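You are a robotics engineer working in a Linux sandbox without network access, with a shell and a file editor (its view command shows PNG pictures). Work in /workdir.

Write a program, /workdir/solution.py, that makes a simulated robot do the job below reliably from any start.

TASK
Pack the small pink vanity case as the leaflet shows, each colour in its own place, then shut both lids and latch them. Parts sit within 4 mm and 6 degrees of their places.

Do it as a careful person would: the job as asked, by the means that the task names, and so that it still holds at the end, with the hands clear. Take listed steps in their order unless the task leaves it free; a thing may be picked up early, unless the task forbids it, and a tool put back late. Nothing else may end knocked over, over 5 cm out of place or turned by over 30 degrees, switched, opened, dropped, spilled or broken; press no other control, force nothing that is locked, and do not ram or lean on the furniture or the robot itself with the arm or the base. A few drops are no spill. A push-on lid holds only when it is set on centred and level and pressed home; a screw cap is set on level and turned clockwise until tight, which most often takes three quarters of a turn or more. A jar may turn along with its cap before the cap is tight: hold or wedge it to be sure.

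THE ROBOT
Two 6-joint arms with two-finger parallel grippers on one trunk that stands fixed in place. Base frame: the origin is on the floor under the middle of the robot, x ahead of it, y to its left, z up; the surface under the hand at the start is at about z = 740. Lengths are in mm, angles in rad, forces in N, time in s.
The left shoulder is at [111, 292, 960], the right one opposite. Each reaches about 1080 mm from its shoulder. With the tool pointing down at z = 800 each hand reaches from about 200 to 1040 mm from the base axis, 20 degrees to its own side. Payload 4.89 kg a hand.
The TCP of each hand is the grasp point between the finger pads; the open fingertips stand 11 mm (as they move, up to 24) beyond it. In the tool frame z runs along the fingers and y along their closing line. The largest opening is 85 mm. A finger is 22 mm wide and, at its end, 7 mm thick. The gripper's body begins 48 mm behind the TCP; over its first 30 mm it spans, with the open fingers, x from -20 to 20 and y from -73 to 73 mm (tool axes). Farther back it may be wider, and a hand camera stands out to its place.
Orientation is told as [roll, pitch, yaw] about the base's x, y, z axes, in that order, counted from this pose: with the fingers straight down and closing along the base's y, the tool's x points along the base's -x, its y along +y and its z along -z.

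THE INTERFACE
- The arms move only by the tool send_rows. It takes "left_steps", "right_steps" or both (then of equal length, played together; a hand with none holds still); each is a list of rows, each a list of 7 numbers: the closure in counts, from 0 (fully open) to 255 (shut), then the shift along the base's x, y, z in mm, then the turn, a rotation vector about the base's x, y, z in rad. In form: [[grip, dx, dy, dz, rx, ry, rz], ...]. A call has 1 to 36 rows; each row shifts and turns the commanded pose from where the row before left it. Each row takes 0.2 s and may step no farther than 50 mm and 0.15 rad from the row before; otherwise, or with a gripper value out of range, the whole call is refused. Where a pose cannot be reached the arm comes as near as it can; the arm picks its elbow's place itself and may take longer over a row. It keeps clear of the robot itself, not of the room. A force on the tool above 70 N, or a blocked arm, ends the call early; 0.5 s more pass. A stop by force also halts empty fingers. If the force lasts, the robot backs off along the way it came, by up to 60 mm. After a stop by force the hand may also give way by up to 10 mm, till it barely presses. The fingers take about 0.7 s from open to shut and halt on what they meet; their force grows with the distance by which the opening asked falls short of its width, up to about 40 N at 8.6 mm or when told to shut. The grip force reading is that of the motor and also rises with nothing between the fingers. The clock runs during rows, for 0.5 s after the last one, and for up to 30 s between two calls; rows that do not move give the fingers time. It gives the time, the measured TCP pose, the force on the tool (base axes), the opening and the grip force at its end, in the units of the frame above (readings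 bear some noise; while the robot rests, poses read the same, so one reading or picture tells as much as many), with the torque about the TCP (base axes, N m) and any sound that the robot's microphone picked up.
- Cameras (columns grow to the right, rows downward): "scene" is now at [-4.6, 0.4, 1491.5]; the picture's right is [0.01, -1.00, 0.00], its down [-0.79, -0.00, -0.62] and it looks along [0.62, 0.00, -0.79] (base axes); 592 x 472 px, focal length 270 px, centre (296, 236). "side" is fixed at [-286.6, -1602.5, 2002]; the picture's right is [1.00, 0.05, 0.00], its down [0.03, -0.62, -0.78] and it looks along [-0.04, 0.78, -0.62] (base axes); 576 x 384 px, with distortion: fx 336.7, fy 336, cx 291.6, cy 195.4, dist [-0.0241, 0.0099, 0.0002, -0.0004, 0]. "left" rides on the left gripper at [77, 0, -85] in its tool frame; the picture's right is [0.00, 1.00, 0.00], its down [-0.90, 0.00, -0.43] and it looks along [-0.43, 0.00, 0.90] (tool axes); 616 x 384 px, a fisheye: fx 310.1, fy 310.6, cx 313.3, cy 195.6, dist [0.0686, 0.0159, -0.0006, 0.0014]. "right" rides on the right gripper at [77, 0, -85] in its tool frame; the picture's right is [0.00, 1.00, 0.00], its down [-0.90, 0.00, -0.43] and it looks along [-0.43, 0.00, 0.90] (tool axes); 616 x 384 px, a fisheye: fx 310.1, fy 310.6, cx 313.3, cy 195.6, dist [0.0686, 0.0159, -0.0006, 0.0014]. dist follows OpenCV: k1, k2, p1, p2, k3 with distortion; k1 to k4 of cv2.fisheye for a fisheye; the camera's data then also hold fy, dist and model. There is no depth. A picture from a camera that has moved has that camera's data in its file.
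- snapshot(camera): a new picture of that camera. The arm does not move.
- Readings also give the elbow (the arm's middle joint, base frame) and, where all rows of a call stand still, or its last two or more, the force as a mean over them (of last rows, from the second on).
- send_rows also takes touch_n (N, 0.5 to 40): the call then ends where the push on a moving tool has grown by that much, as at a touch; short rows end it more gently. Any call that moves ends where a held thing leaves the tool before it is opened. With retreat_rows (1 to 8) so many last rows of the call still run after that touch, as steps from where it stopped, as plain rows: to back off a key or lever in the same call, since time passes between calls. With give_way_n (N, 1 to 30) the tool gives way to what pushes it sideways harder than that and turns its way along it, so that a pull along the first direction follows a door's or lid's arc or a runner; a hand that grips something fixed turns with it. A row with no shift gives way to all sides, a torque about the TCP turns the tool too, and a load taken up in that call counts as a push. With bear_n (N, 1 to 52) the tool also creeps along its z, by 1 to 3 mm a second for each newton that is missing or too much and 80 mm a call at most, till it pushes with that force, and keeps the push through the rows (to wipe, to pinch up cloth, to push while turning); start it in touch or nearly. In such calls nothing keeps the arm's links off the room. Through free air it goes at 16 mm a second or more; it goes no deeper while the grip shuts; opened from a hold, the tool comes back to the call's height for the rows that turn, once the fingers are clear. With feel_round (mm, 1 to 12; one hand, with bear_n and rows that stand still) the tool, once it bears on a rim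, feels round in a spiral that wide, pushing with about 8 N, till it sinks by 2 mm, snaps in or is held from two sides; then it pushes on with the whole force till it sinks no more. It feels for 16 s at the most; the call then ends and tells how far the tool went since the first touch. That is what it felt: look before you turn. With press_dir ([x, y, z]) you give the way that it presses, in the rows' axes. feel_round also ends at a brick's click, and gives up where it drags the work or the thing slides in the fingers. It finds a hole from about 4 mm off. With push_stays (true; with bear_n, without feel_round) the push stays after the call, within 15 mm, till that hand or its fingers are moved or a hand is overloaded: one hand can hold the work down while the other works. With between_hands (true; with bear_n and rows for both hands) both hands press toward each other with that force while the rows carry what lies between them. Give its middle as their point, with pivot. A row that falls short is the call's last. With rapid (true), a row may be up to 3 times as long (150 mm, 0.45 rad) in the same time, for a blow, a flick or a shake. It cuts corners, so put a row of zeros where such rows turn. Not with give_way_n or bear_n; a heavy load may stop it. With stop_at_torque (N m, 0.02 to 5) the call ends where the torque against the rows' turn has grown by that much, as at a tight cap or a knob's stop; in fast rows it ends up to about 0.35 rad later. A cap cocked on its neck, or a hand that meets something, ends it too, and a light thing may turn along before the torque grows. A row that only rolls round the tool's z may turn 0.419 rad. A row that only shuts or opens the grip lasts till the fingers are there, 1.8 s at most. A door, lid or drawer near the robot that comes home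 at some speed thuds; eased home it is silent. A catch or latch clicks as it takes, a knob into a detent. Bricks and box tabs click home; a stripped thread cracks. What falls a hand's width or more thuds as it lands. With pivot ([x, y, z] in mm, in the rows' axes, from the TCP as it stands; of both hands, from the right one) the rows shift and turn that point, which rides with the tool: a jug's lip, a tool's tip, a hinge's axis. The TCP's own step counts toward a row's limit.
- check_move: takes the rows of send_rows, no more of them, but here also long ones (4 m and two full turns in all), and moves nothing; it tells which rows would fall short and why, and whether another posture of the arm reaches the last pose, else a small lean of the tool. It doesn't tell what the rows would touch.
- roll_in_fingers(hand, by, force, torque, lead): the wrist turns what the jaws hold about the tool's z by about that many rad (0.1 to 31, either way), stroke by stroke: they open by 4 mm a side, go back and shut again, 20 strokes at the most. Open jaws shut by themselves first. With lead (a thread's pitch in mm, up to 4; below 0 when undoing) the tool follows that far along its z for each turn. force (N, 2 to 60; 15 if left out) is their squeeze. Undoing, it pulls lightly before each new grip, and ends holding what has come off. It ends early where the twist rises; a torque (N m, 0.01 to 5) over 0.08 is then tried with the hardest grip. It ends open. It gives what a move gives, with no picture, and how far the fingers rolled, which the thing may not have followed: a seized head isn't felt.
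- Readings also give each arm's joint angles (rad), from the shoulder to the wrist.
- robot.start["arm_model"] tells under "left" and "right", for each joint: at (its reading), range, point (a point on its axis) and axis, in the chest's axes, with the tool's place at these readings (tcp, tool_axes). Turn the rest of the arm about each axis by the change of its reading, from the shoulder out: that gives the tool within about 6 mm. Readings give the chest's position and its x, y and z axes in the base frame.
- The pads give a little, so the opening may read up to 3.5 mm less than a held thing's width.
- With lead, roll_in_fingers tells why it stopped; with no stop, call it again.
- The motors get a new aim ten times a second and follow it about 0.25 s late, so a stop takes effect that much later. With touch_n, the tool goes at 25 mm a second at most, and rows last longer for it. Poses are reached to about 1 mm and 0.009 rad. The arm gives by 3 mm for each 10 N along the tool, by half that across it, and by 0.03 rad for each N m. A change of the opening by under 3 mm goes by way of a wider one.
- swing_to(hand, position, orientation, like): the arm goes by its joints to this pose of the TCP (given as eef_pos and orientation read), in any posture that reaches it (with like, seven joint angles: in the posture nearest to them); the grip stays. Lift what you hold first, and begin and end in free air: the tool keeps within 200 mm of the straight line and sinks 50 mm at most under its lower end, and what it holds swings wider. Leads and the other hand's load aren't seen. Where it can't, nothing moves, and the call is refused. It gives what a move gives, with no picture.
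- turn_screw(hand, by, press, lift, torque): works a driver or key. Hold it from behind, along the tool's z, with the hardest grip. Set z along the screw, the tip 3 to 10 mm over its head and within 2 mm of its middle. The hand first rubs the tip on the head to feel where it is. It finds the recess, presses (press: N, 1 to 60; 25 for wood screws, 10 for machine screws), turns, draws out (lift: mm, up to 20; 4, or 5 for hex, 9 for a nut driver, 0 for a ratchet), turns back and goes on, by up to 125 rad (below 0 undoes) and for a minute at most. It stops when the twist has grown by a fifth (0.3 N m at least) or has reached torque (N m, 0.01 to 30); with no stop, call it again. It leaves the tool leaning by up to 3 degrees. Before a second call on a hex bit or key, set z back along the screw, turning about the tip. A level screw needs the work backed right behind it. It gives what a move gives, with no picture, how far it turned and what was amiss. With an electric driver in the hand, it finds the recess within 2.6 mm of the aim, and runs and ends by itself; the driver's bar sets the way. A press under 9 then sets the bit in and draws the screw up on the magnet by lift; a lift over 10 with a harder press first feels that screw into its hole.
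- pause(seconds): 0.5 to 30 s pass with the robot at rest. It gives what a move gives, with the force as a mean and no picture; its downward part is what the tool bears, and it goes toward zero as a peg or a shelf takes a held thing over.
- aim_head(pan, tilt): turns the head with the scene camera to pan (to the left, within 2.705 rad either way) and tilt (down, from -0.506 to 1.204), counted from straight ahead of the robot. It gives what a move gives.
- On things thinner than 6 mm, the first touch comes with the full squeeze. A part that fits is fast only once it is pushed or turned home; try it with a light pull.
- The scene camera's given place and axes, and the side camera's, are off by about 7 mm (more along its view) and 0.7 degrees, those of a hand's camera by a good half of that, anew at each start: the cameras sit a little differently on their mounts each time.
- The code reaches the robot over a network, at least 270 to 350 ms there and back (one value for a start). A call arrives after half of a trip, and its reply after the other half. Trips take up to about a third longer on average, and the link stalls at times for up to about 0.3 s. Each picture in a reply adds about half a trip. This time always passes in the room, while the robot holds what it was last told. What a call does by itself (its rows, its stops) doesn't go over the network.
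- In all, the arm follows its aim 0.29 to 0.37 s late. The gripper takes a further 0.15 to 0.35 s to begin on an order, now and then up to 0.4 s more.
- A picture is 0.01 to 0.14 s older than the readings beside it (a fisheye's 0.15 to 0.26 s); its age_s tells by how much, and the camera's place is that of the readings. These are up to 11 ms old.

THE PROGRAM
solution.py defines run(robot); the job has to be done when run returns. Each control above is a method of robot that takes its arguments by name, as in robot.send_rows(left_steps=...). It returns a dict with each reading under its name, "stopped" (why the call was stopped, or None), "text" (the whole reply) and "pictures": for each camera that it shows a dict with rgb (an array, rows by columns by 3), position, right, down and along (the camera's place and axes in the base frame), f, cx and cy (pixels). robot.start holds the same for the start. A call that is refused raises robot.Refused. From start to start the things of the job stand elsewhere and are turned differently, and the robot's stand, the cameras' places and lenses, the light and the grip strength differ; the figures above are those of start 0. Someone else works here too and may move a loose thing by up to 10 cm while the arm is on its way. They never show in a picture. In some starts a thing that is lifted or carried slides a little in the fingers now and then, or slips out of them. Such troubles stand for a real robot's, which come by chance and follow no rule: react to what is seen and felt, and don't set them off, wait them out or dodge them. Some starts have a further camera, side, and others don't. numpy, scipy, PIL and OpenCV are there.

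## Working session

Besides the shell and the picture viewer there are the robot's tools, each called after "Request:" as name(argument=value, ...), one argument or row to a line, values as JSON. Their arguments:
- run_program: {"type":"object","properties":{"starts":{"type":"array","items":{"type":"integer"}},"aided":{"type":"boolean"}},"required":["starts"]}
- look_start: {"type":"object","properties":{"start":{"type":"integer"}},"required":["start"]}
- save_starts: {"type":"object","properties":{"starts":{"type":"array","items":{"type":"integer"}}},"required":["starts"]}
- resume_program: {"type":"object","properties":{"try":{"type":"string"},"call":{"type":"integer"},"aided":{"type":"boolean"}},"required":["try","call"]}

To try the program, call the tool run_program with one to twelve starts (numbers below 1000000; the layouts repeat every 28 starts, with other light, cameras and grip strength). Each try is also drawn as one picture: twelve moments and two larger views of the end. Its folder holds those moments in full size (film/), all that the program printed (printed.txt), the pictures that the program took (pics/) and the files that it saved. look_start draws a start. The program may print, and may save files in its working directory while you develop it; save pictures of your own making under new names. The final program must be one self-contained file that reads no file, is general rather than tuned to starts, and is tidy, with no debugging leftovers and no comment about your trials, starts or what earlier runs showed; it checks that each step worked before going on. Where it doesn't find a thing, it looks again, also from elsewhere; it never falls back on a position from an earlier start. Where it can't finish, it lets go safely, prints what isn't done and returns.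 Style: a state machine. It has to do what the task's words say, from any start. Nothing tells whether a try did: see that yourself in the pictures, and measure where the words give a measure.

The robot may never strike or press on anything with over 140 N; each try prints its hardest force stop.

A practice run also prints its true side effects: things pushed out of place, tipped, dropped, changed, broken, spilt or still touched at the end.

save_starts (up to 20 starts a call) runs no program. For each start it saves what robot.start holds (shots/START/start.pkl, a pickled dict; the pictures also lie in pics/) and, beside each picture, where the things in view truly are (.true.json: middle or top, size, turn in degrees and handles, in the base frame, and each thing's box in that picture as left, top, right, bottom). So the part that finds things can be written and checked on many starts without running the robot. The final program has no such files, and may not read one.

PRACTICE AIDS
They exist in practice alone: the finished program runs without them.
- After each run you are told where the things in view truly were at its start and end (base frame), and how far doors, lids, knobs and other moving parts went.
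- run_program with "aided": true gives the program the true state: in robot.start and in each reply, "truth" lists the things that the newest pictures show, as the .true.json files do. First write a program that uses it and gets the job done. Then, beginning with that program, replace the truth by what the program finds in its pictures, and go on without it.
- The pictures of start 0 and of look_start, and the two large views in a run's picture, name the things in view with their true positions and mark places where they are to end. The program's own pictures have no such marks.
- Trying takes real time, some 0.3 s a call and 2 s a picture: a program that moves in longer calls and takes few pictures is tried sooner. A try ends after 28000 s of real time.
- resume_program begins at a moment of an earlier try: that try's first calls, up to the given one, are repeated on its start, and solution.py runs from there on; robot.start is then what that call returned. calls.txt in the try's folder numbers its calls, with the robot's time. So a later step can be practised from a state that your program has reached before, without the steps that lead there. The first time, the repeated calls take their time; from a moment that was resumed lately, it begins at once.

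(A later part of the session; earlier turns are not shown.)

```bash
cd /workdir; python fin.py; cp solution.py old/solution_v13_clean.py; rm -rf old/src_v13; cp -r src old/src_v13; sed -n 1,330p src/f_job.py
```

```text
unused: []
undefined: set()
1819 lines


# ======== The job ========

# Camera poses (x, y, z, slant, yaw) for the left hand. The right hand takes their mirror images.
CASE_VIEWS = [(70, 100, 1050, 0.44, -1.9), (-70, 100, 1050, 0.44, -1.2), (-50, 0, 1080, 0.25, 0)]
LID_VIEWS = [(-70, 130, 1060, 0.3, 0), (30, 170, 1060, 0.2, -1.8)]
FOAM_VIEWS = CASE_VIEWS[:2] + [(-15, 0, 975, 0.15, 0), (-45, -80, 1070, 0.05, 0), (-45, 190, 1070, 0.05, 0),
                               (0, -30, 1080, 0.2, QUARTER)]
TABLE_VIEWS = {
    "left": [(150, 150, 1100, 0.35, 1.2), (-20, 200, 1110, 0.35, QUARTER), (-220, 60, 1090, 0.3, 0.6),
             (-220, 340, 1090, 0.4, 0), (50, 330, 1110, 0.35, 0), (130, 480, 1100, 0.3, -0.7),
             (-60, 500, 1090, 0.4, -QUARTER)],
    "right": [(50, 420, 1090, 0.3, -QUARTER), (30, 460, 1080, 0.4, -0.9), (-170, 350, 1100, 0.4, 0)]}
OTHER_VIEWS = [(40, 230, 1060, 0.4, 2.2), (-150, 200, 1050, 0.45, 0.3), (-40, 420, 1040, 0.5, 0.8),
               (150, 400, 1040, 0.4, -0.2), (100, 520, 1040, 0.5, -2.0)]
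WATCH_VIEW = (-150, 400, 1090, 1.05, -1.2)
AREAS = {"left": ((-290, 420), (-130, 680)), "right": ((-290, 300), (-600, -110))}
INSIDE = ((-124, 128), (-176, 180))
TRAVEL_FLOOR = 830.0
ENTRY = {"divider": 70.0, "tube": 20.0, "tray": 20.0, "box": 26.0}
TOUCH = {"divider": 7.0, "tube": 6.0, "tray": 4.0, "box": 5.0}
OFFSETS = {"divider": np.outer((0, 0, 0, 0.8, -0.8, 0, 0, 1.5, -1.5, 0), X),
           "tube": np.r_[np.zeros((2, 3)), 1.3 * circle(6), 2.8 * circle(8)],
           "tray": np.r_[np.zeros((2, 3)), 1.5 * circle(6)], "box": np.zeros((4, 3))}
ASKEW = -0.3
HAND_OVER = (10, 0, 1030)
LAYER = {"divider": 0, "tube": 0, "tray": 1, "box": 2}
LIDS = {"left lid": 1, "right lid": -1}
LATCHED = 915.0


def over_case(thing):
    """Whether the thing is in or on the case or one of its lids."""
    return thing.frame and (BODY.distance(thing.frame.origin) < 5 or thing.frame.origin[2] > RIM - 20)


def lid_pusher(side, angle, height=34.0):
    """The tool's frame with its shut fingertips on the lid's outer face, near the free edge."""
    lid = lid_frame(side, angle)
    tool = tool_at((0, 0, 0), -np.clip(angle - 1.3, 0, 1), -side * QUARTER)
    height += 11 * abs(lid.axes[:, 2] @ tool.axes[:, 0])
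    return tool.shifted(lid.out((0, -84 * side, height)) - fingertip(0) * tool.axes[:, 2])


def lid_opener(side, angle):
    """The tool's frame with the side of its shut fingers on the rim of the lid's free edge."""
    edge = lid_frame(side, angle).out((0, -92 * side, 0))
    return tool_at(edge + (0, -11 * side, fingertip(0) - 12), 0, -side * QUARTER)


class Packer:
    """The state machine. Each state is a method that returns the next state, or None at the end."""

    def __init__(self, robot):
        self.robot = robot
        self.left, self.right = Hand(robot, "left"), Hand(robot, "right")
        self.hand = self.left
        self.things = packing_list()
        self.leaflet, self.lid_angles = None, {1: OPEN, -1: OPEN}
        self.to_close = [*LIDS, *LATCHES]
        self.thing = self.grasp = self.held = self.goal = self.target = self.doubted = None
        self.inspected = False
        self.tries = collections.Counter()

    def run(self):
        state = self.find_case
        while state:
            dev("==", state.__name__, self.thing.name if self.thing else "")
            try:
                state = state()
            except self.robot.Refused as refusal:
                print("The robot refused a move:", refusal)
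                state = self.give_up if self.may_try("give up", 1) else None
        undone = [thing.name for thing in self.things if not thing.packed] + self.to_close
        print("Not done: " + ", ".join(undone) if undone else "The case is packed, shut and latched.")

    # ---- what the states share

    def may_try(self, what, most):
        self.tries[what] += 1
        return self.tries[what] <= most

    def due(self):
        """What is left to pack in the leaflet's present step."""
        waiting = [thing for thing in self.things if not thing.packed]
        return [thing for thing in waiting if thing.step == waiting[0].step]

    def loose(self):
        """What the working hand has still to pack."""
        return [thing for thing in self.things if not thing.packed and self.hand_for(thing) is self.hand]

    def hand_for(self, thing):
        return self.right if thing.kind in ("divider", "tray") else self.left

    def screens(self, hollow=False):
        """The leaflet and the lids."""
        lids = [solid for side, angle in self.lid_angles.items() for solid in lid_solids(side, angle, hollow)]
        return lids + (leaflet_solids(self.leaflet) if self.leaflet else [])

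    def lid_raised(self):
        return self.lid_angles[self.hand.outward] == RAISED

    def under_lid(self, thing):
        x, y, _ = thing.frame.origin if thing.frame and not over_case(thing) else (0, 0, 0)
        return abs(x) < 150 and 95 < y * self.hand.outward < 225

    def solids(self, *without):
        things = [thing for thing in self.things if thing.frame and thing not in without]
        screens = self.screens(hollow=any(not thing.frame or over_case(thing) for thing in without))
        return [*SHELL, PADDING] + screens + [solid for thing in things for solid in thing.solids()]

    def blockers(self, *without):
        return [solid for solid in self.solids(*without) if isinstance(solid, Block)]

    def travel(self, goal):
        carried = [self.thing] if self.held else []
        return self.hand.travel(goal, Room(self.solids(*carried), TRAVEL_FLOOR))

    def aim_camera(self, view):
        x, y, z, slant, yaw = view
        self.hand.grip(85, wait=False)
        self.travel(camera_at(x, y * self.hand.outward, z, slant, yaw * self.hand.outward))

    def look_from(self, poses, lenient):
        views = []
        for pose in poses:
            self.aim_camera(pose)
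            views.append(self.hand.look(lenient))
        return views

    def watcher(self):
        return self.left if self.hand is self.right else self.right

    def work_with(self, hand):
        """Sends the other hand aside, to where its camera watches the case."""
        if hand is not self.hand:
            self.aim_camera(WATCH_VIEW)
            self.hand = hand

    def survey(self, poses):
        """Looks over the working hand's side of the table, and finds again what is not where it was."""
        views, blockers = self.look_from(poses, lenient=False), [BODY] + self.screens()
        loose = [thing for thing in self.loose() if not over_case(thing)]
        for thing in loose:
            if thing.frame and thing.match(views, thing.frame, blockers)[0][0] < 0.7 * thing.score:
                thing.frame = None
        for thing in sorted(loose, key=lambda thing: (thing.telling[1] in ("gold", "white"), thing.kind == "tube")):
            if not thing.frame:
                thing.score, frame = locate(thing, views, AREAS[self.hand.side], blockers, [BODY] + self.solids())
                thing.frame = frame if thing.score > 0.24 else None
                dev("found", thing, self.hand, frame, thing.score)

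    def search_case(self, thing):
        """Looks for the thing in and on the case and its lids."""
        views, blockers = self.look_from(LID_VIEWS + CASE_VIEWS, lenient=True), self.blockers(thing)
        taken = [solid for other in self.things if other.packed and not LAYER[thing.kind] for solid in other.solids()]
        floors = (LEDGE + 2, LEDGE + 27) if LAYER[thing.kind] else (FOAM, FOAM + 25, LEDGE)
        fits = (locate(thing, views, INSIDE, blockers, taken, floor) for floor in floors)
        score, frame = max(fits, key=lambda fit: fit[0])
        dev("found inside", thing, self.hand, frame, score)
        if score > FAIR * SURE[thing.kind]:
            thing.packed = thing.same_place(thing.place, frame) and self.sits(thing, views)[0]
            thing.score, thing.frame = score, thing.place if thing.packed else frame

    def plan_pick(self, thing, *without):
        return plan_pick(self.hand, thing, self.solids(thing, *without), UPRIGHT if self.lid_raised() else IN_CASE)

    def holding(self):
        return self.hand.holds(self.grasp.width)

    def hold(self, held):
        """Notes the thing's frame in the tool's, or with None that the fingers are empty."""
        self.held = held
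        self.hand.load = held.out(self.thing.surface) if held else np.zeros((0, 3))

    # ---- getting to know the scene

    def find_case(self):
        for hand in (self.left, self.right):
            hand.move(hand.aim.shifted(40 * Z), tool_at((520, 560 * hand.outward, 1100)))
        for head in (None, (0.0, 0.9), (0.25, 0.8), (-0.3, 0.8), (0.0, 1.1)):
            if head:
                self.robot.aim_head(pan=head[0], tilt=head[1])
            case = find_case(View(self.robot.snapshot(camera="scene")["pictures"]["scene"]))
            if case:
                for hand in (self.left, self.right):
                    hand.set_case(case)
                return self.calibrate
        print("The case was not found.")
        return None

    def calibrate(self):
        hand, views = self.hand, []
        for x, y, z, slant, yaw in FOAM_VIEWS:
            self.aim_camera((x, y, z, slant, yaw + 0.15 * self.tries[hand]))
            views.append(View(hand.picture()))
        fit = calibrate(views, hand.case)
        self.leaflet = self.leaflet or fit and find_leaflet(views, fit[0])
        if not (fit and self.leaflet):
            return self.calibrate if self.may_try(hand, 2) else self.give_up
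        hand.set_case(fit[0])
        hand.mount, hand.gain = fit[1], foam_gain(views, fit[0])
        self.survey(TABLE_VIEWS[hand.side])
        if not all(thing.frame for thing in self.loose()):
            self.survey(OTHER_VIEWS)
        if hand is self.right:
            return self.choose
        self.work_with(self.right)
        return self.calibrate

    # ---- packing

    def choose(self):
        """Picks the easiest thing of the present step; before the others, one that lies astray in the case."""
        due = self.due()
        if self.lid_raised() and not self.under_lid(self.thing):
            return self.swing_lid
        if not self.inspected and (not due or due[0].kind == "tray"):
            return self.inspect
        if not due:
            return self.shut_lid
        self.work_with(self.hand_for(due[0]))
        found = [thing for thing in due if over_case(thing)] or [thing for thing in due if thing.frame]
        lost = [thing for thing in due if not (thing.frame or self.tries[thing, "missing"])]
        self.thing = (lost or found or due)[0]
        if not self.thing.frame:
            return self.search
        plans = [(self.plan_pick(thing), thing) for thing in found]
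        if not any(grasp for grasp, _ in plans):
            return self.make_room
        self.grasp, self.thing = min((plan for plan in plans if plan[0]), key=lambda plan: plan[0].cost)
        return self.approach

    def search(self):
        """Looks for a missing thing on the table, in the case, on the table from elsewhere, and under the lid."""
        thing = self.thing
        if not self.may_try((thing, "search"), 12):
            return self.give_up
        thing.frame = None
        self.work_with(self.hand_for(thing))
        self.survey(TABLE_VIEWS[self.hand.side])
        if thing.score < FAIR * SURE[thing.kind] and not self.lid_raised():
            self.search_case(thing)
        if not thing.frame:
            self.survey(OTHER_VIEWS)
        if thing.frame or self.lid_raised():
            return self.choose
        if not self.may_try((thing, "missing"), 3):
            return self.give_up
        return self.swing_lid if self.tries[thing, "missing"] == 2 else self.choose

    def make_room(self):
        """Where the fingers can't get at a thing: sets a neighbour aside, shifts the thing, or raises the lid."""
        hand, thing = self.hand, self.thing
        if not self.may_try((thing.step, "room"), 12):
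            return self.give_up
        if over_case(thing) and thing.kind != "tray" and self.may_try((thing, "loosen"), 4):
            if thing.frame.origin[1] * hand.outward > 90:
                return self.swing_lid
            if thing.kind == "box" and thing.frame.origin[2] < thing.place.origin[2] + 3:
                return self.slide
        gaps = {other: Room(other.solids(), 0).clearance(thing.frame.out(thing.surface), 90)
                for other in self.loose() if other.frame and other is not thing}
        near = sorted((other for other in gaps if gaps[other] < 90), key=gaps.get)
        hemmed_in = near and self.plan_pick(thing, *near)
        if not hemmed_in and self.shove():
            return self.search
        if not hemmed_in and self.under_lid(thing) and not self.lid_raised():
            return self.swing_lid
        for other in sorted(near, key=lambda other: not self.plan_pick(thing, other)):
            self.grasp = plan_pick(hand, other, self.solids(other), UPRIGHT)
            if self.grasp:
                self.thing = other
                return self.approach
        return self.search if hemmed_in and self.shove() or self.may_try((thing, "stuck"), 3) else self.give_up

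    def swing_lid(self):
        """Raises the working hand's lid, to get under it or tip out what is in it, or lays it wide open again."""
        hand, side, opening = self.hand, self.hand.outward, self.lid_raised()
        if opening:
            path = [lid_opener(side, angle) for angle in span(RAISED - 0.25, OPEN - 0.02, 0.1)]
        else:
            path = [lid_pusher(side, OPEN, 46)] + [lid_pusher(side, angle) for angle in span(OPEN - 0.15, RAISED, 0.1)]
        clear = np.array([0, 0, 55] if opening else [0, 45 * side, 10])
        hand.grip(wait=False)
        if not self.travel(path[0].shifted(clear)):
            hand.move(*path, step=5, touch_n=10)
        dev("swung", hand.tool.origin - path[-1].origin, hand.reply[hand.side + "_ft_force"])
        swung = hand.tool.is_near(path[-1], 10, 0.2)
        hand.move(hand.aim.shifted(clear), step=15)
        if not swung:
            return self.swing_lid if self.may_try("swing", 2) else self.give_up
        self.lid_angles[side] = OPEN if opening else RAISED
        if over_case(self.thing):
            self.thing.frame = None
            return self.choose
        return self.choose if opening else self.search

    def slide(self):
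        """Lays the shut fingertips lightly on a box in the tray, and draws it to the middle of its compartment."""
        hand, thing = self.hand, self.thing
        top = tool_at(thing.frame.origin + Z * (fingertip(0) + thing.half[2]))
        ways = ((other.place.origin - thing.frame.origin) * (1, 1, 0) for other in self.things if other.kind == "box")
        hand.grip(wait=False)
        if not self.travel(top.shifted(40 * Z)):
            hand.move(top.shifted(10 * Z), step=5, touch_n=3)
            if hand.move(top.shifted(-5 * Z), step=0.7, touch_n=2.5):
                dev("touched", hand.tool.origin - top.origin, hand.force)
                hand.move(hand.aim.shifted(min(ways, key=np.linalg.norm)), step=1, bear_n=3)
                dev("dragged", hand.tool.origin - top.origin, hand.force)
                hand.aim = hand.tool
            hand.move(hand.aim.shifted(60 * Z), step=15)
            dev("after", hand.tool.origin - hand.aim.origin)
        return self.search

    def shove(self):
        """Pushes the thing along the table with shut fingers. Tells whether there was a way to."""
        hand, thing = self.hand, self.thing
        plan = not over_case(thing) and plan_shove(hand, thing, self.solids(thing))
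        if plan:
            first, last = plan
            above, back = hover(first)
            hand.grip(wait=False)
            if not self.travel(above) and hand.can_go(back, first, last):
                if not hand.move(back, first, step=5, touch_n=5):
                    hand.move(last, step=5, touch_n=15)
                hand.move(*hover(hand.aim.shifted(-5 * unit(last.origin - first.origin)))[::-1], step=15)
        return bool(plan)
```

```bash
cd /workdir; sed -n 330,620p src/f_job.py
```

```text
    def approach(self):
        """Goes over the thing, makes sure that it is still there, and brings the fingers down round it."""
        hand, thing, tool = self.hand, self.thing, self.grasp.tool
        if not self.may_try(thing, 10):
            return self.give_up
        above, back = hover(tool)
        hand.grip(self.grasp.opening, wait=False)
        if self.travel(above) or not hand.can_go(back, tool, tool.shifted(self.grasp.away), tool):
            return self.choose
        view = hand.look()
        score, frame = settle(thing, [view], [thing.frame], self.blockers(thing), 0)
        dev("hover", thing, hand, frame, score, frame.origin - thing.frame.origin)
        dev("others", [(o.name[:6], *np.round(np.r_[o.match([view], o.frame, self.blockers(o))] / [o.score, 1], 2).tolist()) for o in self.loose() if o.frame and o is not thing])
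        found_there_again = self.doubted and self.doubted.is_near(thing.frame, 3, math.pi)
        if not (found_there_again or score > 0.24 and thing.same_place(thing.frame, frame)):
            self.doubted = thing.frame
            return self.search
        self.doubted = None
        if hand.move(back, tool, step=5, touch_n=5):
            if not hand.tool.is_near(tool, 5, 0.05):
                hand.move(back, above, step=15)
                return self.search
            hand.move(hand.aim.shifted(1.5 * Z), step=3)
        return self.lift

    def lift(self):
        hand, thing, tool = self.hand, self.thing, self.grasp.tool
        flat = thing.kind == "divider" and self.grasp.width > thing.width
        if flat:
            # It is so thin that the fingertips have to close right on the table, which they feel for.
            hand.grip(self.grasp.width + 6)
            hand.move(tool.shifted(9 * tool.axes[:, 2]), step=0.8, touch_n=4)
            hand.move(hand.aim.shifted(-1.0 * tool.axes[:, 2]), step=1)
        hand.grip()
        dev("grip", hand.opening, hand.tool.origin - tool.origin)
        if not self.holding():
            hand.grip(self.grasp.opening)
            hand.move(*hover(tool)[::-1], step=15)
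            return self.search
        self.hold(between_pads(tool.inverse() @ thing.frame, hand.tool.inverse() @ thing.frame))
        self.tries["seat"] = self.tries["offset"] = self.tries["measure"] = 0
        away = tool.shifted(3 * Z + self.grasp.away)
        up = hand.lifted(away, TRAVEL_FLOOR + 12)
        if hand.move(tool.shifted(3 * Z), away, up, step=20):
            hand.move(away.shifted(Z * max(0, hand.aim.origin[2] - away.origin[2])), up, step=20)
        if not self.holding():
            return self.recover
        return self.hand_over if flat else self.carry

    def hand_over(self):
        """Passes a divider that is held by its edges to the other hand, which takes it by its faces."""
        giver, taker, thing = self.hand, self.watcher(), self.thing
        stopped = self.travel(Frame(HAND_OVER, turn(-giver.outward * math.pi / 4 * X) @ DOWN))
        if not self.holding():
            return self.recover
        if stopped or not self.may_try("hand over", 4):
            return self.give_up
        held = holds(thing, thing.place)[0][1]
        pinch = min(tool_frames(thing, giver.tool @ self.held, held), key=lambda tool: tool.axes[0, 0])
        back = pinch.shifted(-70 * pinch.axes[:, 2])
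        taker.grip(30, wait=False)
        if not (taker.move(back.shifted(-40 * pinch.axes[:, 2]), back) or taker.move(pinch, step=5, touch_n=5)):
            taker.grip()
            taker.ease_off()
        dev("taken", taker.opening, taker.force, taker.tool.origin - pinch.origin)
        if not taker.holds(thing.width):
            taker.grip(30)
            taker.move(back, step=15)
            return self.hand_over
        giver.grip(75)
        giver.move(giver.aim.shifted(-80 * giver.aim.axes[:, 2]), step=15)
        self.hold(None)
        self.work_with(taker)
        self.hold(held)
        self.grasp, thing.frame = self.grasp._replace(width=thing.width), thing.place
        return self.carry

    def carry(self):
        """Brings the thing over its place, or a spare place, or if neither can be reached over where it was."""
        hand, thing = self.hand, self.thing
        room = Room(self.solids(thing), TABLE)
        self.target, self.goal = thing.frame, thing.frame @ self.held.inverse()
        straight_in = thing in self.due() and not self.lid_raised() and self.tries["seat"] < len(OFFSETS[thing.kind])
        for stage in STAGES[not straight_in:]:
            plan = plan_set_down(hand, thing, self.held, room, stage, goals_for(hand, thing, room, stage))
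            if plan:
                self.goal = plan[1]
                self.target = thing.place if stage == IN_CASE else self.goal @ self.held
                break
        stopped = self.travel(self.on_show(hand.lifted(self.goal, RIM + 22)))
        if not self.holding():
            return self.recover
        if stopped or not hand.can_go(self.goal):
            return self.carry if self.may_try((thing, "carry"), 6) else self.give_up
        return self.measure

    def on_show(self, tool):
        """That frame, turned so that the watching camera doesn't see the pads edge-on."""
        middle = (tool @ self.held).origin
        x, y, _ = self.watcher().tool.out(CAMERA.origin) - middle
        off = wrap(math.atan2(y, x) - math.atan2(tool.axes[1, 1], tool.axes[0, 1]), math.pi)
        turned = tool.spun(middle, off - np.clip(off, -0.7, 0.7))
        below_tray = self.target is self.thing.place and not LAYER[self.thing.kind]
        return turned if below_tray and self.hand.reaches(turned) else tool

    def measure(self):
        """Sees with both hands' cameras how the thing sits in the fingers."""
        hand, thing, tool = self.hand, self.thing, self.hand.tool
        views = [hand.look(), self.watcher().look()]
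        held = fit_hold(thing, views, tool, self.held, self.blockers(thing) + hand.fingers(),
                        0.015 if self.tries["seat"] and thing.kind == "tube" else 0.05)
        dev("nominal", thing, hand, tool @ self.held)
        dev("held", thing, hand, tool @ held, held.origin - self.held.origin, rotation_between(self.held, held)[1] * 1000, hand.opening)
        slid = not held.is_near(self.held, 6, 0.03)
        self.hold(held)
        if slid and self.may_try("measure", 5):
            self.tries["offset"] = 0
            return self.carry
        self.goal = min(tool_frames(thing, self.target, held) or [self.goal],
                        key=lambda goal: np.linalg.norm(goal.axes - self.goal.axes))
        if thing.kind == "box":
            # Held off its middle, a box tips as it is let go, and ends a little nearer to the fingers.
            self.goal = self.goal.shifted((self.target.origin - self.goal.out(13 * Z)) * (0.075, 0.075, 0))
        return self.enter

    def entry(self):
        """The tool's frame from which the thing is lowered by touch."""
        return self.goal.shifted(Z * (ENTRY[self.thing.kind] if self.target is self.thing.place else 24))

    def enter(self):
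        """Goes down to just above the place. A divider goes askew through the rim, which is hardly wider."""
        hand, entry = self.hand, self.entry()
        path = [entry.shifted(Z * (hand.aim.origin - entry.origin)[2]), entry]
        askew = self.thing.kind == "divider" and self.target is self.thing.place
        stopped = hand.move(*(tool.spun(self.target.origin, ASKEW * askew) for tool in path), step=15, touch_n=12)
        if not self.holding():
            return self.recover
        if stopped:
            return self.carry if self.may_try((self.thing, "carry"), 6) else self.give_up
        return self.seat

    def seat(self):
        """Lowers the thing till it touches. Where that is too high up, the next try is a little to one side."""
        hand, thing, in_case = self.hand, self.thing, self.target is self.thing.place
        offsets, foot = OFFSETS[thing.kind], self.held.out(-thing.half[2] * Z)
        offset = offsets[self.tries["offset"] % len(offsets)]
        entry, goal = self.entry().shifted(offset), self.goal.shifted(offset)
        if not hand.aim.is_near(entry, 0.1, 1e-3):
            hand.move(entry, step=4)
        hand.trim(entry, foot)
        hand.ease_off()
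        hand.move(hand.aim.shifted(goal.origin - entry.origin - 6 * Z), step=2.5, touch_n=TOUCH[thing.kind])
        dev("seat", offset, hand.tool.out(foot) - goal.out(foot))
        if not self.holding():
            return self.recover
        if (hand.tool.out(foot) - goal.out(foot))[2] < (7 if in_case else 14):
            return self.release
        hand.move(hand.aim.shifted(Z * max(5, (entry.origin - hand.aim.origin)[2])), step=10)
        self.tries["offset"] += 1
        if not self.may_try("seat", len(offsets) + 6):
            return self.give_up
        return self.seat if in_case and not LAYER[thing.kind] and self.tries["seat"] % 4 != 2 else self.carry

    def release(self):
        hand, thing = self.hand, self.thing
        thing.frame, thing.packed, self.inspected = self.target, self.target is thing.place, False
        self.hold(None)
        if thing.packed and thing.kind == "box":
            # Only the fingers' thin ends fit between the box and the tray's wall.
            thick = min(solid.corners()[:, 2].min() for solid in hand.fingers()[2:])
            hand.move(hand.aim.shifted(Z * max(0.5, TRAY_RIM + 2.5 - thick)), step=2.5)
        hand.grip(self.grasp.width + thing.slack)
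        hand.move(hand.aim.shifted(30 * Z), step=8)
        hand.move(hand.lifted(hand.aim.shifted(30 * Z), RIM + 50))
        return self.check if thing.packed else self.choose

    def check(self):
        """One look at the thing just packed. In doubt, and to see that the tray lies level, a closer inspection."""
        thing = self.thing
        self.hand.grip(70)
        return self.choose if thing.kind != "tray" and self.sits(thing, [self.hand.look()])[0] else self.inspect

    def sits(self, thing, views):
        """Whether the pictures show the thing in its place, and its frame in them."""
        blockers = self.blockers(thing)
        perched = (6, 0.1, 0.1) if thing.kind == "tray" else (0.02, 1e-3, 1e-3)
        frame = thing.refine(views, thing.place, blockers, (10, 10, *perched, 0.2), reaches=(6, 6, 4, 3, 2))
        dev("sits", thing, self.hand, frame, thing.match(views, frame, blockers)[0][0], thing.place.into(frame.origin), len(views))
        if thing.kind == "box":
            in_place = frame.is_near(thing.place, min(2.3 + 0.4 * self.tries[thing], 3.9), 0.08)
        elif thing.kind == "tray":
            in_place = frame.is_near(thing.place, 4.5, 0.035)
        else:
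            in_place = thing.same_place(thing.place, frame)
        return in_place and thing.match(views, frame, blockers)[0][0] > 0.3, frame

    def inspect(self):
        """Looks from several sides at all that is packed and not covered. What is amiss is packed anew."""
        self.work_with(self.left)
        views = self.look_from(CASE_VIEWS, lenient=True)
        packed = [thing for thing in self.things if thing.packed]
        for thing in (thing for thing in packed if LAYER[thing.kind] == LAYER[packed[-1].kind]):
            thing.packed, frame = self.sits(thing, views)
            if not thing.packed:
                thing.score, frame = settle(thing, views, [thing.place, frame], self.blockers(thing), 14)
                dev("AMISS", thing, self.hand, frame, thing.score)
                thing.frame = frame if thing.score > 0.4 else None
            elif thing.kind == "tray":
                # The tray has some play in the case, and the boxes' places have to suit both.
                halfway = Frame.level(*frame.origin[:2] / 2, 0, (frame.yaw - thing.place.yaw) / 2)
                for other in self.due():
                    other.place = halfway @ other.place
        self.inspected = True
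        return self.choose

    def recover(self):
        """After the thing has left the fingers."""
        dev("DROPPED", self.thing.name, self.hand.tool.origin)
        print(f"The {self.thing.name} slipped out of the fingers and is looked for again.")
        self.hold(None)
        self.hand.move(self.hand.lifted(self.hand.aim, TRAVEL_FLOOR + 12), step=15)
        self.inspected = False
        return self.search

    # ---- closing the case

    def shut_lid(self):
        """Pushes the lid over along its arc, eases it home, and feels that it lies level."""
        name = self.to_close[0]
        side = LIDS[name]
        self.work_with(self.left if side > 0 else self.right)
        hand, start = self.hand, lid_pusher(side, OPEN, 46)
        hand.grip(wait=False)
        if self.travel(start.shifted((0, 45 * side, 10))):
            return self.shut_lid if self.may_try(name, 2) else self.give_up
        if not hand.move(start, *(lid_pusher(side, angle) for angle in span(OPEN - 0.15, 0.3, 0.1)), step=8):
            if not hand.move(*(lid_pusher(side, angle) for angle in (0.2, 0.1, 0.05)), step=1.5, touch_n=8):
                hand.move(lid_pusher(side, 0, 30), step=0.4, touch_n=5)
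        dev("lid", hand.tool.origin)
        shut = abs(hand.tool.origin[2] - lid_pusher(side, 0).origin[2]) < 2.5
        hand.move(hand.aim.shifted(Z * max(20, 1000 - hand.aim.origin[2])))
        if not shut:
            return self.shut_lid if self.may_try(name, 2) else self.give_up
        self.to_close.remove(name)
        self.lid_angles[side] = 0
        return self.shut_lid if self.to_close[0] in LIDS else self.latch

    def latch(self):
        """Tips the latch over onto the other lid and presses it till it clicks and lies flat."""
        hand, name = self.hand, self.to_close[0]
        start, over, down, home = (tool_at((LATCHES[name], y, LATCHED + rise), 0, QUARTER)
                                   for y, rise in ((-80, 24), (-10, 24), (14, 7), (14, -7)))
        hand.move(start.shifted(60 * Z), start.shifted(15 * Z))
        hand.move(start, over, down, step=5)
        heard = hand.reply["text"]
        pressed = hand.move(home, step=1, touch_n=10 + 6 * self.tries[name]) or hand.force[2] > 6
        clicked = "heard: click" in heard + hand.reply["text"]
        flat = abs(hand.tool.origin[2] - LATCHED) < 3.5
        dev("latch", hand.tool.origin, clicked)
        hand.move(hand.aim.shifted(85 * Z))
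        if not (flat and (clicked or pressed and self.tries[name])):
            return self.latch if self.may_try(name, 3) else self.give_up
        self.to_close.remove(name)
        return self.latch if self.to_close else self.clear_away

    # ---- ending

    def give_up(self):
        """Sets down what the hand holds, gently, where it was taken from."""
        hand = self.hand
        if self.held and self.holding():
            goal = self.thing.frame @ self.held.inverse()
            self.travel(hand.lifted(goal, TRAVEL_FLOOR + 12))
            hand.move(goal.shifted(-6 * Z), step=4, touch_n=6)
            hand.grip(self.grasp.width + self.thing.slack)
        self.hold(None)
        hand.move(hand.lifted(hand.aim, TRAVEL_FLOOR + 12), step=15)
        return self.clear_away

    def clear_away(self):
        self.aim_camera(WATCH_VIEW)


def run(robot):
    Packer(robot).run()
```

```bash
cd /workdir; cat src/d_plan.py
```

```text
# ======== Planning grasps ========

DOWN = np.diag([-1.0, 1.0, -1.0])
ROOMY, TIGHT = 12.0, 1.5
SPARE_SPOTS = np.r_[grid(span(-130, 150, 35), span(270, 410, 35), [MAT]),
                    grid(span(-100, 250, 35), span(490, 560, 35), [TABLE]), grid([250], span(350, 455, 35), [TABLE])]
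ON_TABLE = Block((-150, 380), (-560, 560), (TABLE, RIM))
STAGES = IN_CASE, UPRIGHT, ON_ITS_SIDE, ON_ITS_TOP = range(4)
Grasp = collections.namedtuple("Grasp", "cost tool width opening away")


def tool_at(position, pitch=0.0, yaw=0.0):
    return Frame(position, turn(yaw * Z) @ turn(pitch * Y) @ DOWN)


def fingertip(opening):
    """How far the fingertips stand beyond the TCP."""
    return np.interp(opening, (18, 32, 45, 58.5, 72.6, 85), (24.1, 23.5, 21.8, 19.3, 15.5, 10.9))


def finger_solids(opening):
    """The two fingers from their tips to their links, in the tool's frame."""
    tip, w = fingertip(opening), opening / 2
    parts = [(11, w, w + 7, tip - 7, tip), (11, w, w + 13, tip - 43, tip - 8), (17, w, w + 30, tip - 58, tip - 43),
             (17, 30, 63 + 0.28 * w, -90, 0.24 * w - 45)]
    return [Block((-x, x), (s * y0, s * y1), (z0, z1)) for x, y0, y1, z0, z1 in parts for s in (1, -1)]


@functools.cache
def gripper(opening):
    """Points on the gripper's surface in the tool's frame."""
    solids = finger_solids(opening) + [Block((-20, 20), (-40, 40), (-80, -48)), Rod((-200, -75), (38, 38)),
                                       Block((-55, -30), (-17, 17), (-120, -83)),
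                                       Block((58, 104), (-24, 24), (-120, -78))]
    return np.concatenate([solid.surface(6 if i < 4 else 12) for i, solid in enumerate(solids)])


class Room:
    """The solids that a hand has to keep clear of, above a level floor."""

    def __init__(self, solids, floor):
        self.solids, self.floor = solids, floor
        corners = [solid.corners() for solid in solids]
        self.low, self.high = (np.array([end(c, 0) for c in corners]) for end in (np.min, np.max))

    def clearance(self, points, enough=ROOMY):
        least = enough
        near = ((points.max(0) > self.low - enough) & (points.min(0) < self.high + enough)).all(1)
        for i in np.flatnonzero(near):
            close = points[largest(np.maximum(self.low[i] - points, points - self.high[i])) < least]
            if len(close):
                least = min(least, self.solids[i].distance(close).min())
        return least if points[:, 2].min() > self.floor + TIGHT else -1.0


def room_round(thing, solids):
    return Room(solids, thing.frame.out(thing.surface)[:, 2].min() - 0.5)


def swept(points, shifts):
    return (points + np.array(shifts)[:, None]).reshape(-1, 3)


def holds(thing, frame):
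    """The ways to hold a thing that rests so, the best first: the cost and the thing's frame in the tool's."""
    def hold(cost, tilt, point, beyond=0.0, width=thing.width):
        axes = turn(tilt * Y) @ DOWN
        return cost, Frame(np.array(point) + axes[:, 2] * (beyond - fingertip(width)), axes).inverse()

    tilts = np.radians([0, 12, -12, 24, -24, 36, -36])
    if thing.kind == "divider":
        by_edges = [(40 - x / 10, Frame((x, 0, fingertip(60) - 1), turn(QUARTER * X))) for x in (70, 55, 40)]
        return [hold(0, 0, (-14, 0, 8))] + by_edges
    if thing.kind == "tray":
        return [hold(12 * abs(tilt), tilt, (0, 0, -3 + 11 * abs(math.sin(tilt)))) for tilt in tilts]
    if thing.kind == "box":
        found = [hold(14 * abs(tilt) + abs(x) / 6, tilt, (x, 0, 0.5 + 6 * abs(math.sin(tilt))))
                 for tilt in tilts[:5] for x in (0, 20, -20)]
        found = sorted(found, key=lambda hold: hold[0]) + [hold(25, 0, (x, 0, 3.5)) for x in (0, 16, -16)]
        if frame.axes[2, 2] > 0.5:
            return found
        # A box that has tumbled is righted by quarter turns of slanting fingers: onto its end, then onto its bottom.
        slants = np.radians(np.outer((45, 135, 35, 145, 55, 125), (-1, 1)))
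        by_faces = [(12, Frame((0, 0, fingertip(20) + 6), turn(slant * Y) @ turn(side * QUARTER * X)))
                    for slant in slants[0] for side in (1, -1)]
        return ([hold(0, slant, (0, 0, 4 * math.cos(slant))) for slant in slants.flat] + by_faces
                + [(30 + cost, held @ TURNED_OVER) for cost, held in found])
    found, cap = [], np.ptp(thing.body[-1].zs)
    for tilt in np.r_[tilts, np.radians([-45, -58, 58, 75, -75, 90, -90, 108, -108, 125, -125])]:
        sin, cos = abs(math.sin(tilt)), math.cos(tilt)
        beyond = np.clip((thing.half[0] - 2.5 - 11 * abs(cos)) / (sin + 1e-6), 0, 10)
        depth = min(20 + 11 * sin, cap - 1.5) - (beyond * cos + 11 * sin if cos > 0 else (11 - 13 * cos) / sin)
        found.append(hold(10 * abs(tilt), tilt, (0, 0, thing.half[2] - depth), beyond))
        if sin > 0.8:
            found.append(hold(35 - 10 * sin, tilt, (0, 0, -20), beyond, 2 * thing.half[1]))
            # With the very fingertips, for a tube that lies between walls.
            found += [hold(45 - 10 * sin, tilt, (0, 0, z), 2.5, 2 * thing.half[1] if z < 0 else thing.width)
                      for z in (28, -14, -28)]
    by_ends = [(70 - 3 * beyond, Frame((0, 0, fingertip(72) - beyond), turn(QUARTER * X))) for beyond in (6, 3, 0)]
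    return sorted(found, key=lambda hold: hold[0]) + by_ends


def between_pads(held, seen):
    """The hold as seen, but for what the pads don't allow: it only slides along them and turns about their normal."""
    return Frame(seen.origin * (1, 0, 1), turn(rotation_between(held, seen)[1] * Y) @ held.axes)


def fit_hold(thing, views, tool, held, blockers, trust):
    """How the thing sits in the fingers, in which it may have slid or turned. trust: the head start of held."""
    def agreement(frame, shifts, gap):
        return np.mean([np.sqrt(thing.match([view], frame, blockers, shifts, gap)[0]) for view in views], 0) ** 2

    def fit(angle, shifts, play):
        pad = (fingertip(thing.width) - 8) * Z
        frame = tool @ Frame(pad, turn(angle * Y)) @ held.shifted(-pad)
        scores = agreement(frame, shifts, 2.0)
        frame = frame.shifted(shifts[scores.argmax()])
        if play is None:
            return scores.max()
        frame = thing.refine(views, frame, blockers, (4, 1, 4, 1e-3, play, 1e-3), tool.axes, (4, 3, 2))
        return agreement(frame, np.zeros((1, 3)), 1.5)[0], between_pads(held, tool.inverse() @ frame)

    views = [view for view in views if thing.match([view], tool @ held, blockers)[1]]
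    if not views:
        return held
    slides = grid(span(-9, 9, 3), [0], span(-9, 21, 3)) @ tool.axes.T
    angles = sorted(span(-0.7, 0.7, 0.07), key=lambda angle: -fit(angle, slides, None))
    score, kept = fit(0, np.zeros((1, 3)), 1e-3)
    if kept.is_near(held, 4, 1):
        kept = kept.shifted((held.origin - kept.origin) / 2)
    slid = fit(0, slides if thing.kind == "tube" else swept(slides, np.outer((-21, 0, 21), tool.axes[:, 0])), 1e-3)
    turned = max((fit(angle, slides, 0.03) for angle in angles[:2]), key=lambda option: option[0])
    dev("fits", np.array([score, slid[0], turned[0]]), rotation_between(held, turned[1])[1] * 1000)
    return max((score + trust, kept), (slid[0] + 0.7 * trust, slid[1]), turned, key=lambda option: option[0])[1]


def tool_frames(thing, frame, held):
    """The tool's frames that hold the thing at frame, or at a frame where it looks the same."""
    if thing.kind == "divider":
        tools = (frame @ Frame(axes=turn(math.pi * axis)) @ held.inverse() for axis in (0 * X, X, Y, Z))
        return [tool for tool in tools if tool.axes[2, 2] < -0.48]
    count = 24 if thing.kind == "tube" else 2
    if thing.kind == "tube" and frame.axes[2, 2] < 0.7:
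        rolled = (frame @ held.inverse()).axes[:, int(abs(held.axes[1, 2]) < 0.7)]
        across = np.cross(Z, frame.axes[:, 2])
        frame, count = frame @ Frame.level(0, 0, 0, math.atan2(np.cross(rolled, across) @ frame.axes[:, 2],
                                                               rolled @ across)), 2
    tools = (frame @ Frame.level(0, 0, 0, 2 * math.pi * i / count) @ held.inverse() for i in range(count))
    most_roll = 0.75 if thing.kind == "box" else 0.3
    return [tool for tool in tools if tool.axes[2, 2] < -0.48 and abs(tool.axes[2, 1]) < most_roll]


def hover(tool):
    """The two frames from which the tool goes down to a grasp: above the things, then back along the fingers."""
    back = tool.shifted(-55 * tool.axes[:, 2])
    return back.shifted(Z * max(0, 850 - back.out(gripper(40))[:, 2].min())), back


def way_in(hand, tool, opening, room):
    """The clearance with which the hand comes down to this frame; below 0 where it can't."""
    above, back = hover(tool)
    if not (hand.reaches(tool) and hand.reaches(above)):
        return -1.0
    way = [part * (back.origin - tool.origin) for part in (0, 0.3, 0.6, 1)]
    way += [above.origin - tool.origin + height * Z for height in (0, 30, 70)]
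    return min(room.clearance(swept(tool.out(gripper(opening)), way)), hand.elbow_room(tool, room))


def plan_grasp(hand, thing, frame, held, room):
    """The best way to take the thing so from that frame, with the first shift away after it."""
    options, width = [], thing.width_in(held)
    for tool in tool_frames(thing, frame, held):
        for opening, cost in ((min(width + 20, 85), 0), (width + 10, 3), (width + 6, 12)):
            clear = way_in(hand, tool, opening, room)
            if clear > TIGHT and room.clearance(tool.out(gripper(width)) + 3 * Z) > 0:
                options.append((cost + 2 * (ROOMY - clear) + hand.awkwardness(tool), tool, opening))
            if clear > ROOMY - 1.5 or clear < -7:
                break
    load = frame.out(thing.surface)
    for cost, tool, opening in sorted(options, key=lambda option: option[0])[:6]:
        touched = [solid for solid in room.solids if solid.distance(load).min() < TIGHT]
        others = Room([solid for solid in room.solids if solid not in touched], room.floor)
        parts = (tool.out(gripper(width)), room), (load, others)
        shifts = [-55 * tool.axes[:, 2]] + [14 * Z + far * way for far in (35, 80) for way in circle(8)]
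        shifts = [15 * Z] + [shift for shift in shifts if hand.reaches(tool.shifted(shift))
                             and all(solid.distance(load + 0.1 * shift).min() > TIGHT for solid in touched)]
        clears = []
        for shift in shifts:
            way = [3 * Z + part * shift for part in (0.3, 0.6, 1)] + [shift + rise * Z for rise in span(15, 150, 15)]
            clears.append(min(among.clearance(swept(points, way), 7) for points, among in parts))
            if clears[-1] == 7:
                break
        if max(clears) > TIGHT:
            return Grasp(cost + 7 - max(clears), tool, width, opening, shifts[np.argmax(clears)])
    return None


def plan_release(hand, thing, held, goals, room):
    """The best way to set the thing down at one of these frames: its cost and the tool's frame."""
    options, points = [], gripper(thing.width_in(held) + thing.slack)
    for tool in (tool for goal in goals for tool in tool_frames(thing, goal, held)):
        if hand.reaches(tool) and hand.reaches(tool.shifted(100 * Z)):
            way = swept(tool.out(points), [height * Z for height in (0, 20, 45, 80)])
            clear = min(room.clearance(way), hand.elbow_room(tool, room))
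            if clear > 0.3:
                options.append((12 / (1 + clear / 2) + abs(tool.axes[0, 1]) + hand.awkwardness(tool), tool))
    return min(options, key=lambda option: option[0], default=None)


def spare_places(hand, thing, room, upright):
    """Frames on free parts of the table at which the thing may be set down, and from which it is taken easily."""
    free = np.array([room.clearance(spot[None] + 12 * Z, 110) for spot in SPARE_SPOTS])
    order = np.argsort(-free + 0.05 * np.linalg.norm(SPARE_SPOTS[:, :2] - (0, 340), axis=1))
    if upright:
        usual = [holds(thing, thing.place)[0][1]]
    else:
        usual = [held for _, held in holds(thing, lying(0, 0, 0, 0)) if -0.85 < held.axes[2, 2] < -0.5][:4]

    def easy(spot):
        tools = (tool for held in usual for tool in tool_frames(thing, spot, held))
        return any(way_in(hand, tool, thing.width + 20, room) > 8 for tool in tools)

    frames = []
    for x, y, z in SPARE_SPOTS[order[free[order] > max(thing.half[:2]) + 20]][:40]:
        if upright:
            yaws = [0] if thing.kind == "tube" else np.arange(4) * math.pi / 4
            spots = [Frame.level(x, y, z + thing.half[2], yaw) for yaw in yaws]
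        else:
            spots = [lying(x, y, z + thing.half[0], yaw) for yaw in np.arange(8) * math.pi / 4]
        frames += [spot for spot in spots if room.clearance(spot.out(thing.surface) + 3 * Z) == ROOMY and easy(spot)]
        if len(frames) > (3 if upright and thing.kind == "tube" else 16):
            break
    return frames


def goals_for(hand, thing, room, stage):
    if stage == IN_CASE:
        return [thing.place]
    last_stage = {"tube": ON_ITS_SIDE, "box": UPRIGHT if thing.frame.axes[2, 2] > 0.5 else ON_ITS_TOP}
    if stage > last_stage.get(thing.kind, IN_CASE):
        return []
    frames = spare_places(hand, thing, room, stage != ON_ITS_SIDE)
    return [frame @ TURNED_OVER for frame in frames] if stage == ON_ITS_TOP else frames


def plan_set_down(hand, thing, held, room, stage, goals):
    if stage == IN_CASE and held.axes[2, 2] > -0.75:
        return None
    return plan_release(hand, thing, held, goals, room)


def plan_pick(hand, thing, solids, first_stage=IN_CASE):
    """The grasp that best brings the thing nearer to its place: into the case, or first to a spare place."""
    here, there = room_round(thing, solids), Room(solids, TABLE)
    ways, best = holds(thing, thing.frame), None
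    grasp_for = functools.cache(lambda i: plan_grasp(hand, thing, thing.frame, ways[i][1], here))
    goals = functools.cache(lambda stage: goals_for(hand, thing, there, stage))
    for stage, detour in list(zip(STAGES, (0, 14, 50, 100)))[first_stage:]:
        for i, (cost, held) in enumerate(ways):
            if best and detour + cost + 2 >= best.cost:
                break
            grasp = grasp_for(i)
            held = ways[0][1] if thing.kind == "divider" else held
            release = grasp and plan_set_down(hand, thing, held, there, stage, goals(stage))
            if release and not (best and detour + cost + grasp.cost + release[0] >= best.cost):
                best = grasp._replace(cost=detour + cost + grasp.cost + release[0])
                dev_plan = (stage, cost, grasp.cost, release[0], grasp.opening, grasp.away)
    dev("plan", thing.name, *(dev_plan if best else ["NONE"]))
    return best


def pushers(hand, thing, way, solids):
    """The tool's frames from which its shut fingertips push the thing that way: behind it, or inside the tray."""
    room, inside, across = room_round(thing, solids + thing.solids()), thing.kind == "tray", np.cross(Z, way)
    origin = thing.frame.origin + 25 * inside * across
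    load = thing.frame.out(thing.surface) - origin
    met = load[(thing.surface[:, 2] > -5) & (load @ way > 50)] if inside else load
    rear = (met[abs(met @ across) < 14] @ way).min()
    found = []
    for pitch, yaw in grid((0, 0.35, -0.35, 0.7, -0.7), np.arange(8) * math.pi / 4):
        tool = tool_at(origin, pitch, yaw + math.atan2(way[1], way[0]))
        tool = tool.shifted(-fingertip(0) * tool.axes[:, 2])
        tool = tool.shifted(Z * (max(room.floor, MAT) + 5 + 5 * inside - tool.out(gripper(0))[:, 2].min()))
        points = tool.out(gripper(0)) - origin
        tool = tool.shifted((rear - 8 - (points[points[:, 2] < load[:, 2].max() + 5] @ way).max()) * way)
        if way_in(hand, tool, 0, room) > 4:
            found.append(tool)
    return found


def plan_shove(hand, thing, solids):
    """A push that brings a low thing to where it can be taken: the tool's first and last frame."""
    room, load = room_round(thing, solids), thing.frame.out(thing.surface)
    ways = circle(16) @ turn(math.atan2(thing.frame.axes[1, 1], thing.frame.axes[0, 1]) * Z).T
    ways = np.r_[ways[::4], ways[2::4], ways[1::2]]
    pushers_for = functools.cache(lambda i: pushers(hand, thing, ways[i], solids))
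    for far in (50, 85, 130, 180):
        for i, way in enumerate(ways):
            there, slide = thing.frame.shifted(far * way), np.outer(span(10, far + 8, 15), way)
            if ON_TABLE.distance(there.origin) > 0 or room.clearance(swept(load + 3 * Z, slide[:-1])) < 4:
                continue
            pushes = ((first, first.shifted(slide[-1])) for first in pushers_for(i))
            push = next(((first, last) for first, last in pushes if way_in(hand, last, 0, room) > 4
                         and room.clearance(swept(first.out(gripper(0)), slide)) > 4), None)
            if push and any(plan_grasp(hand, thing, there, held, room) for _, held in holds(thing, there)[:14:2]):
                dev("shove", thing.name, far, way, push[0].axes[:, 2])
                return push
    return None
```

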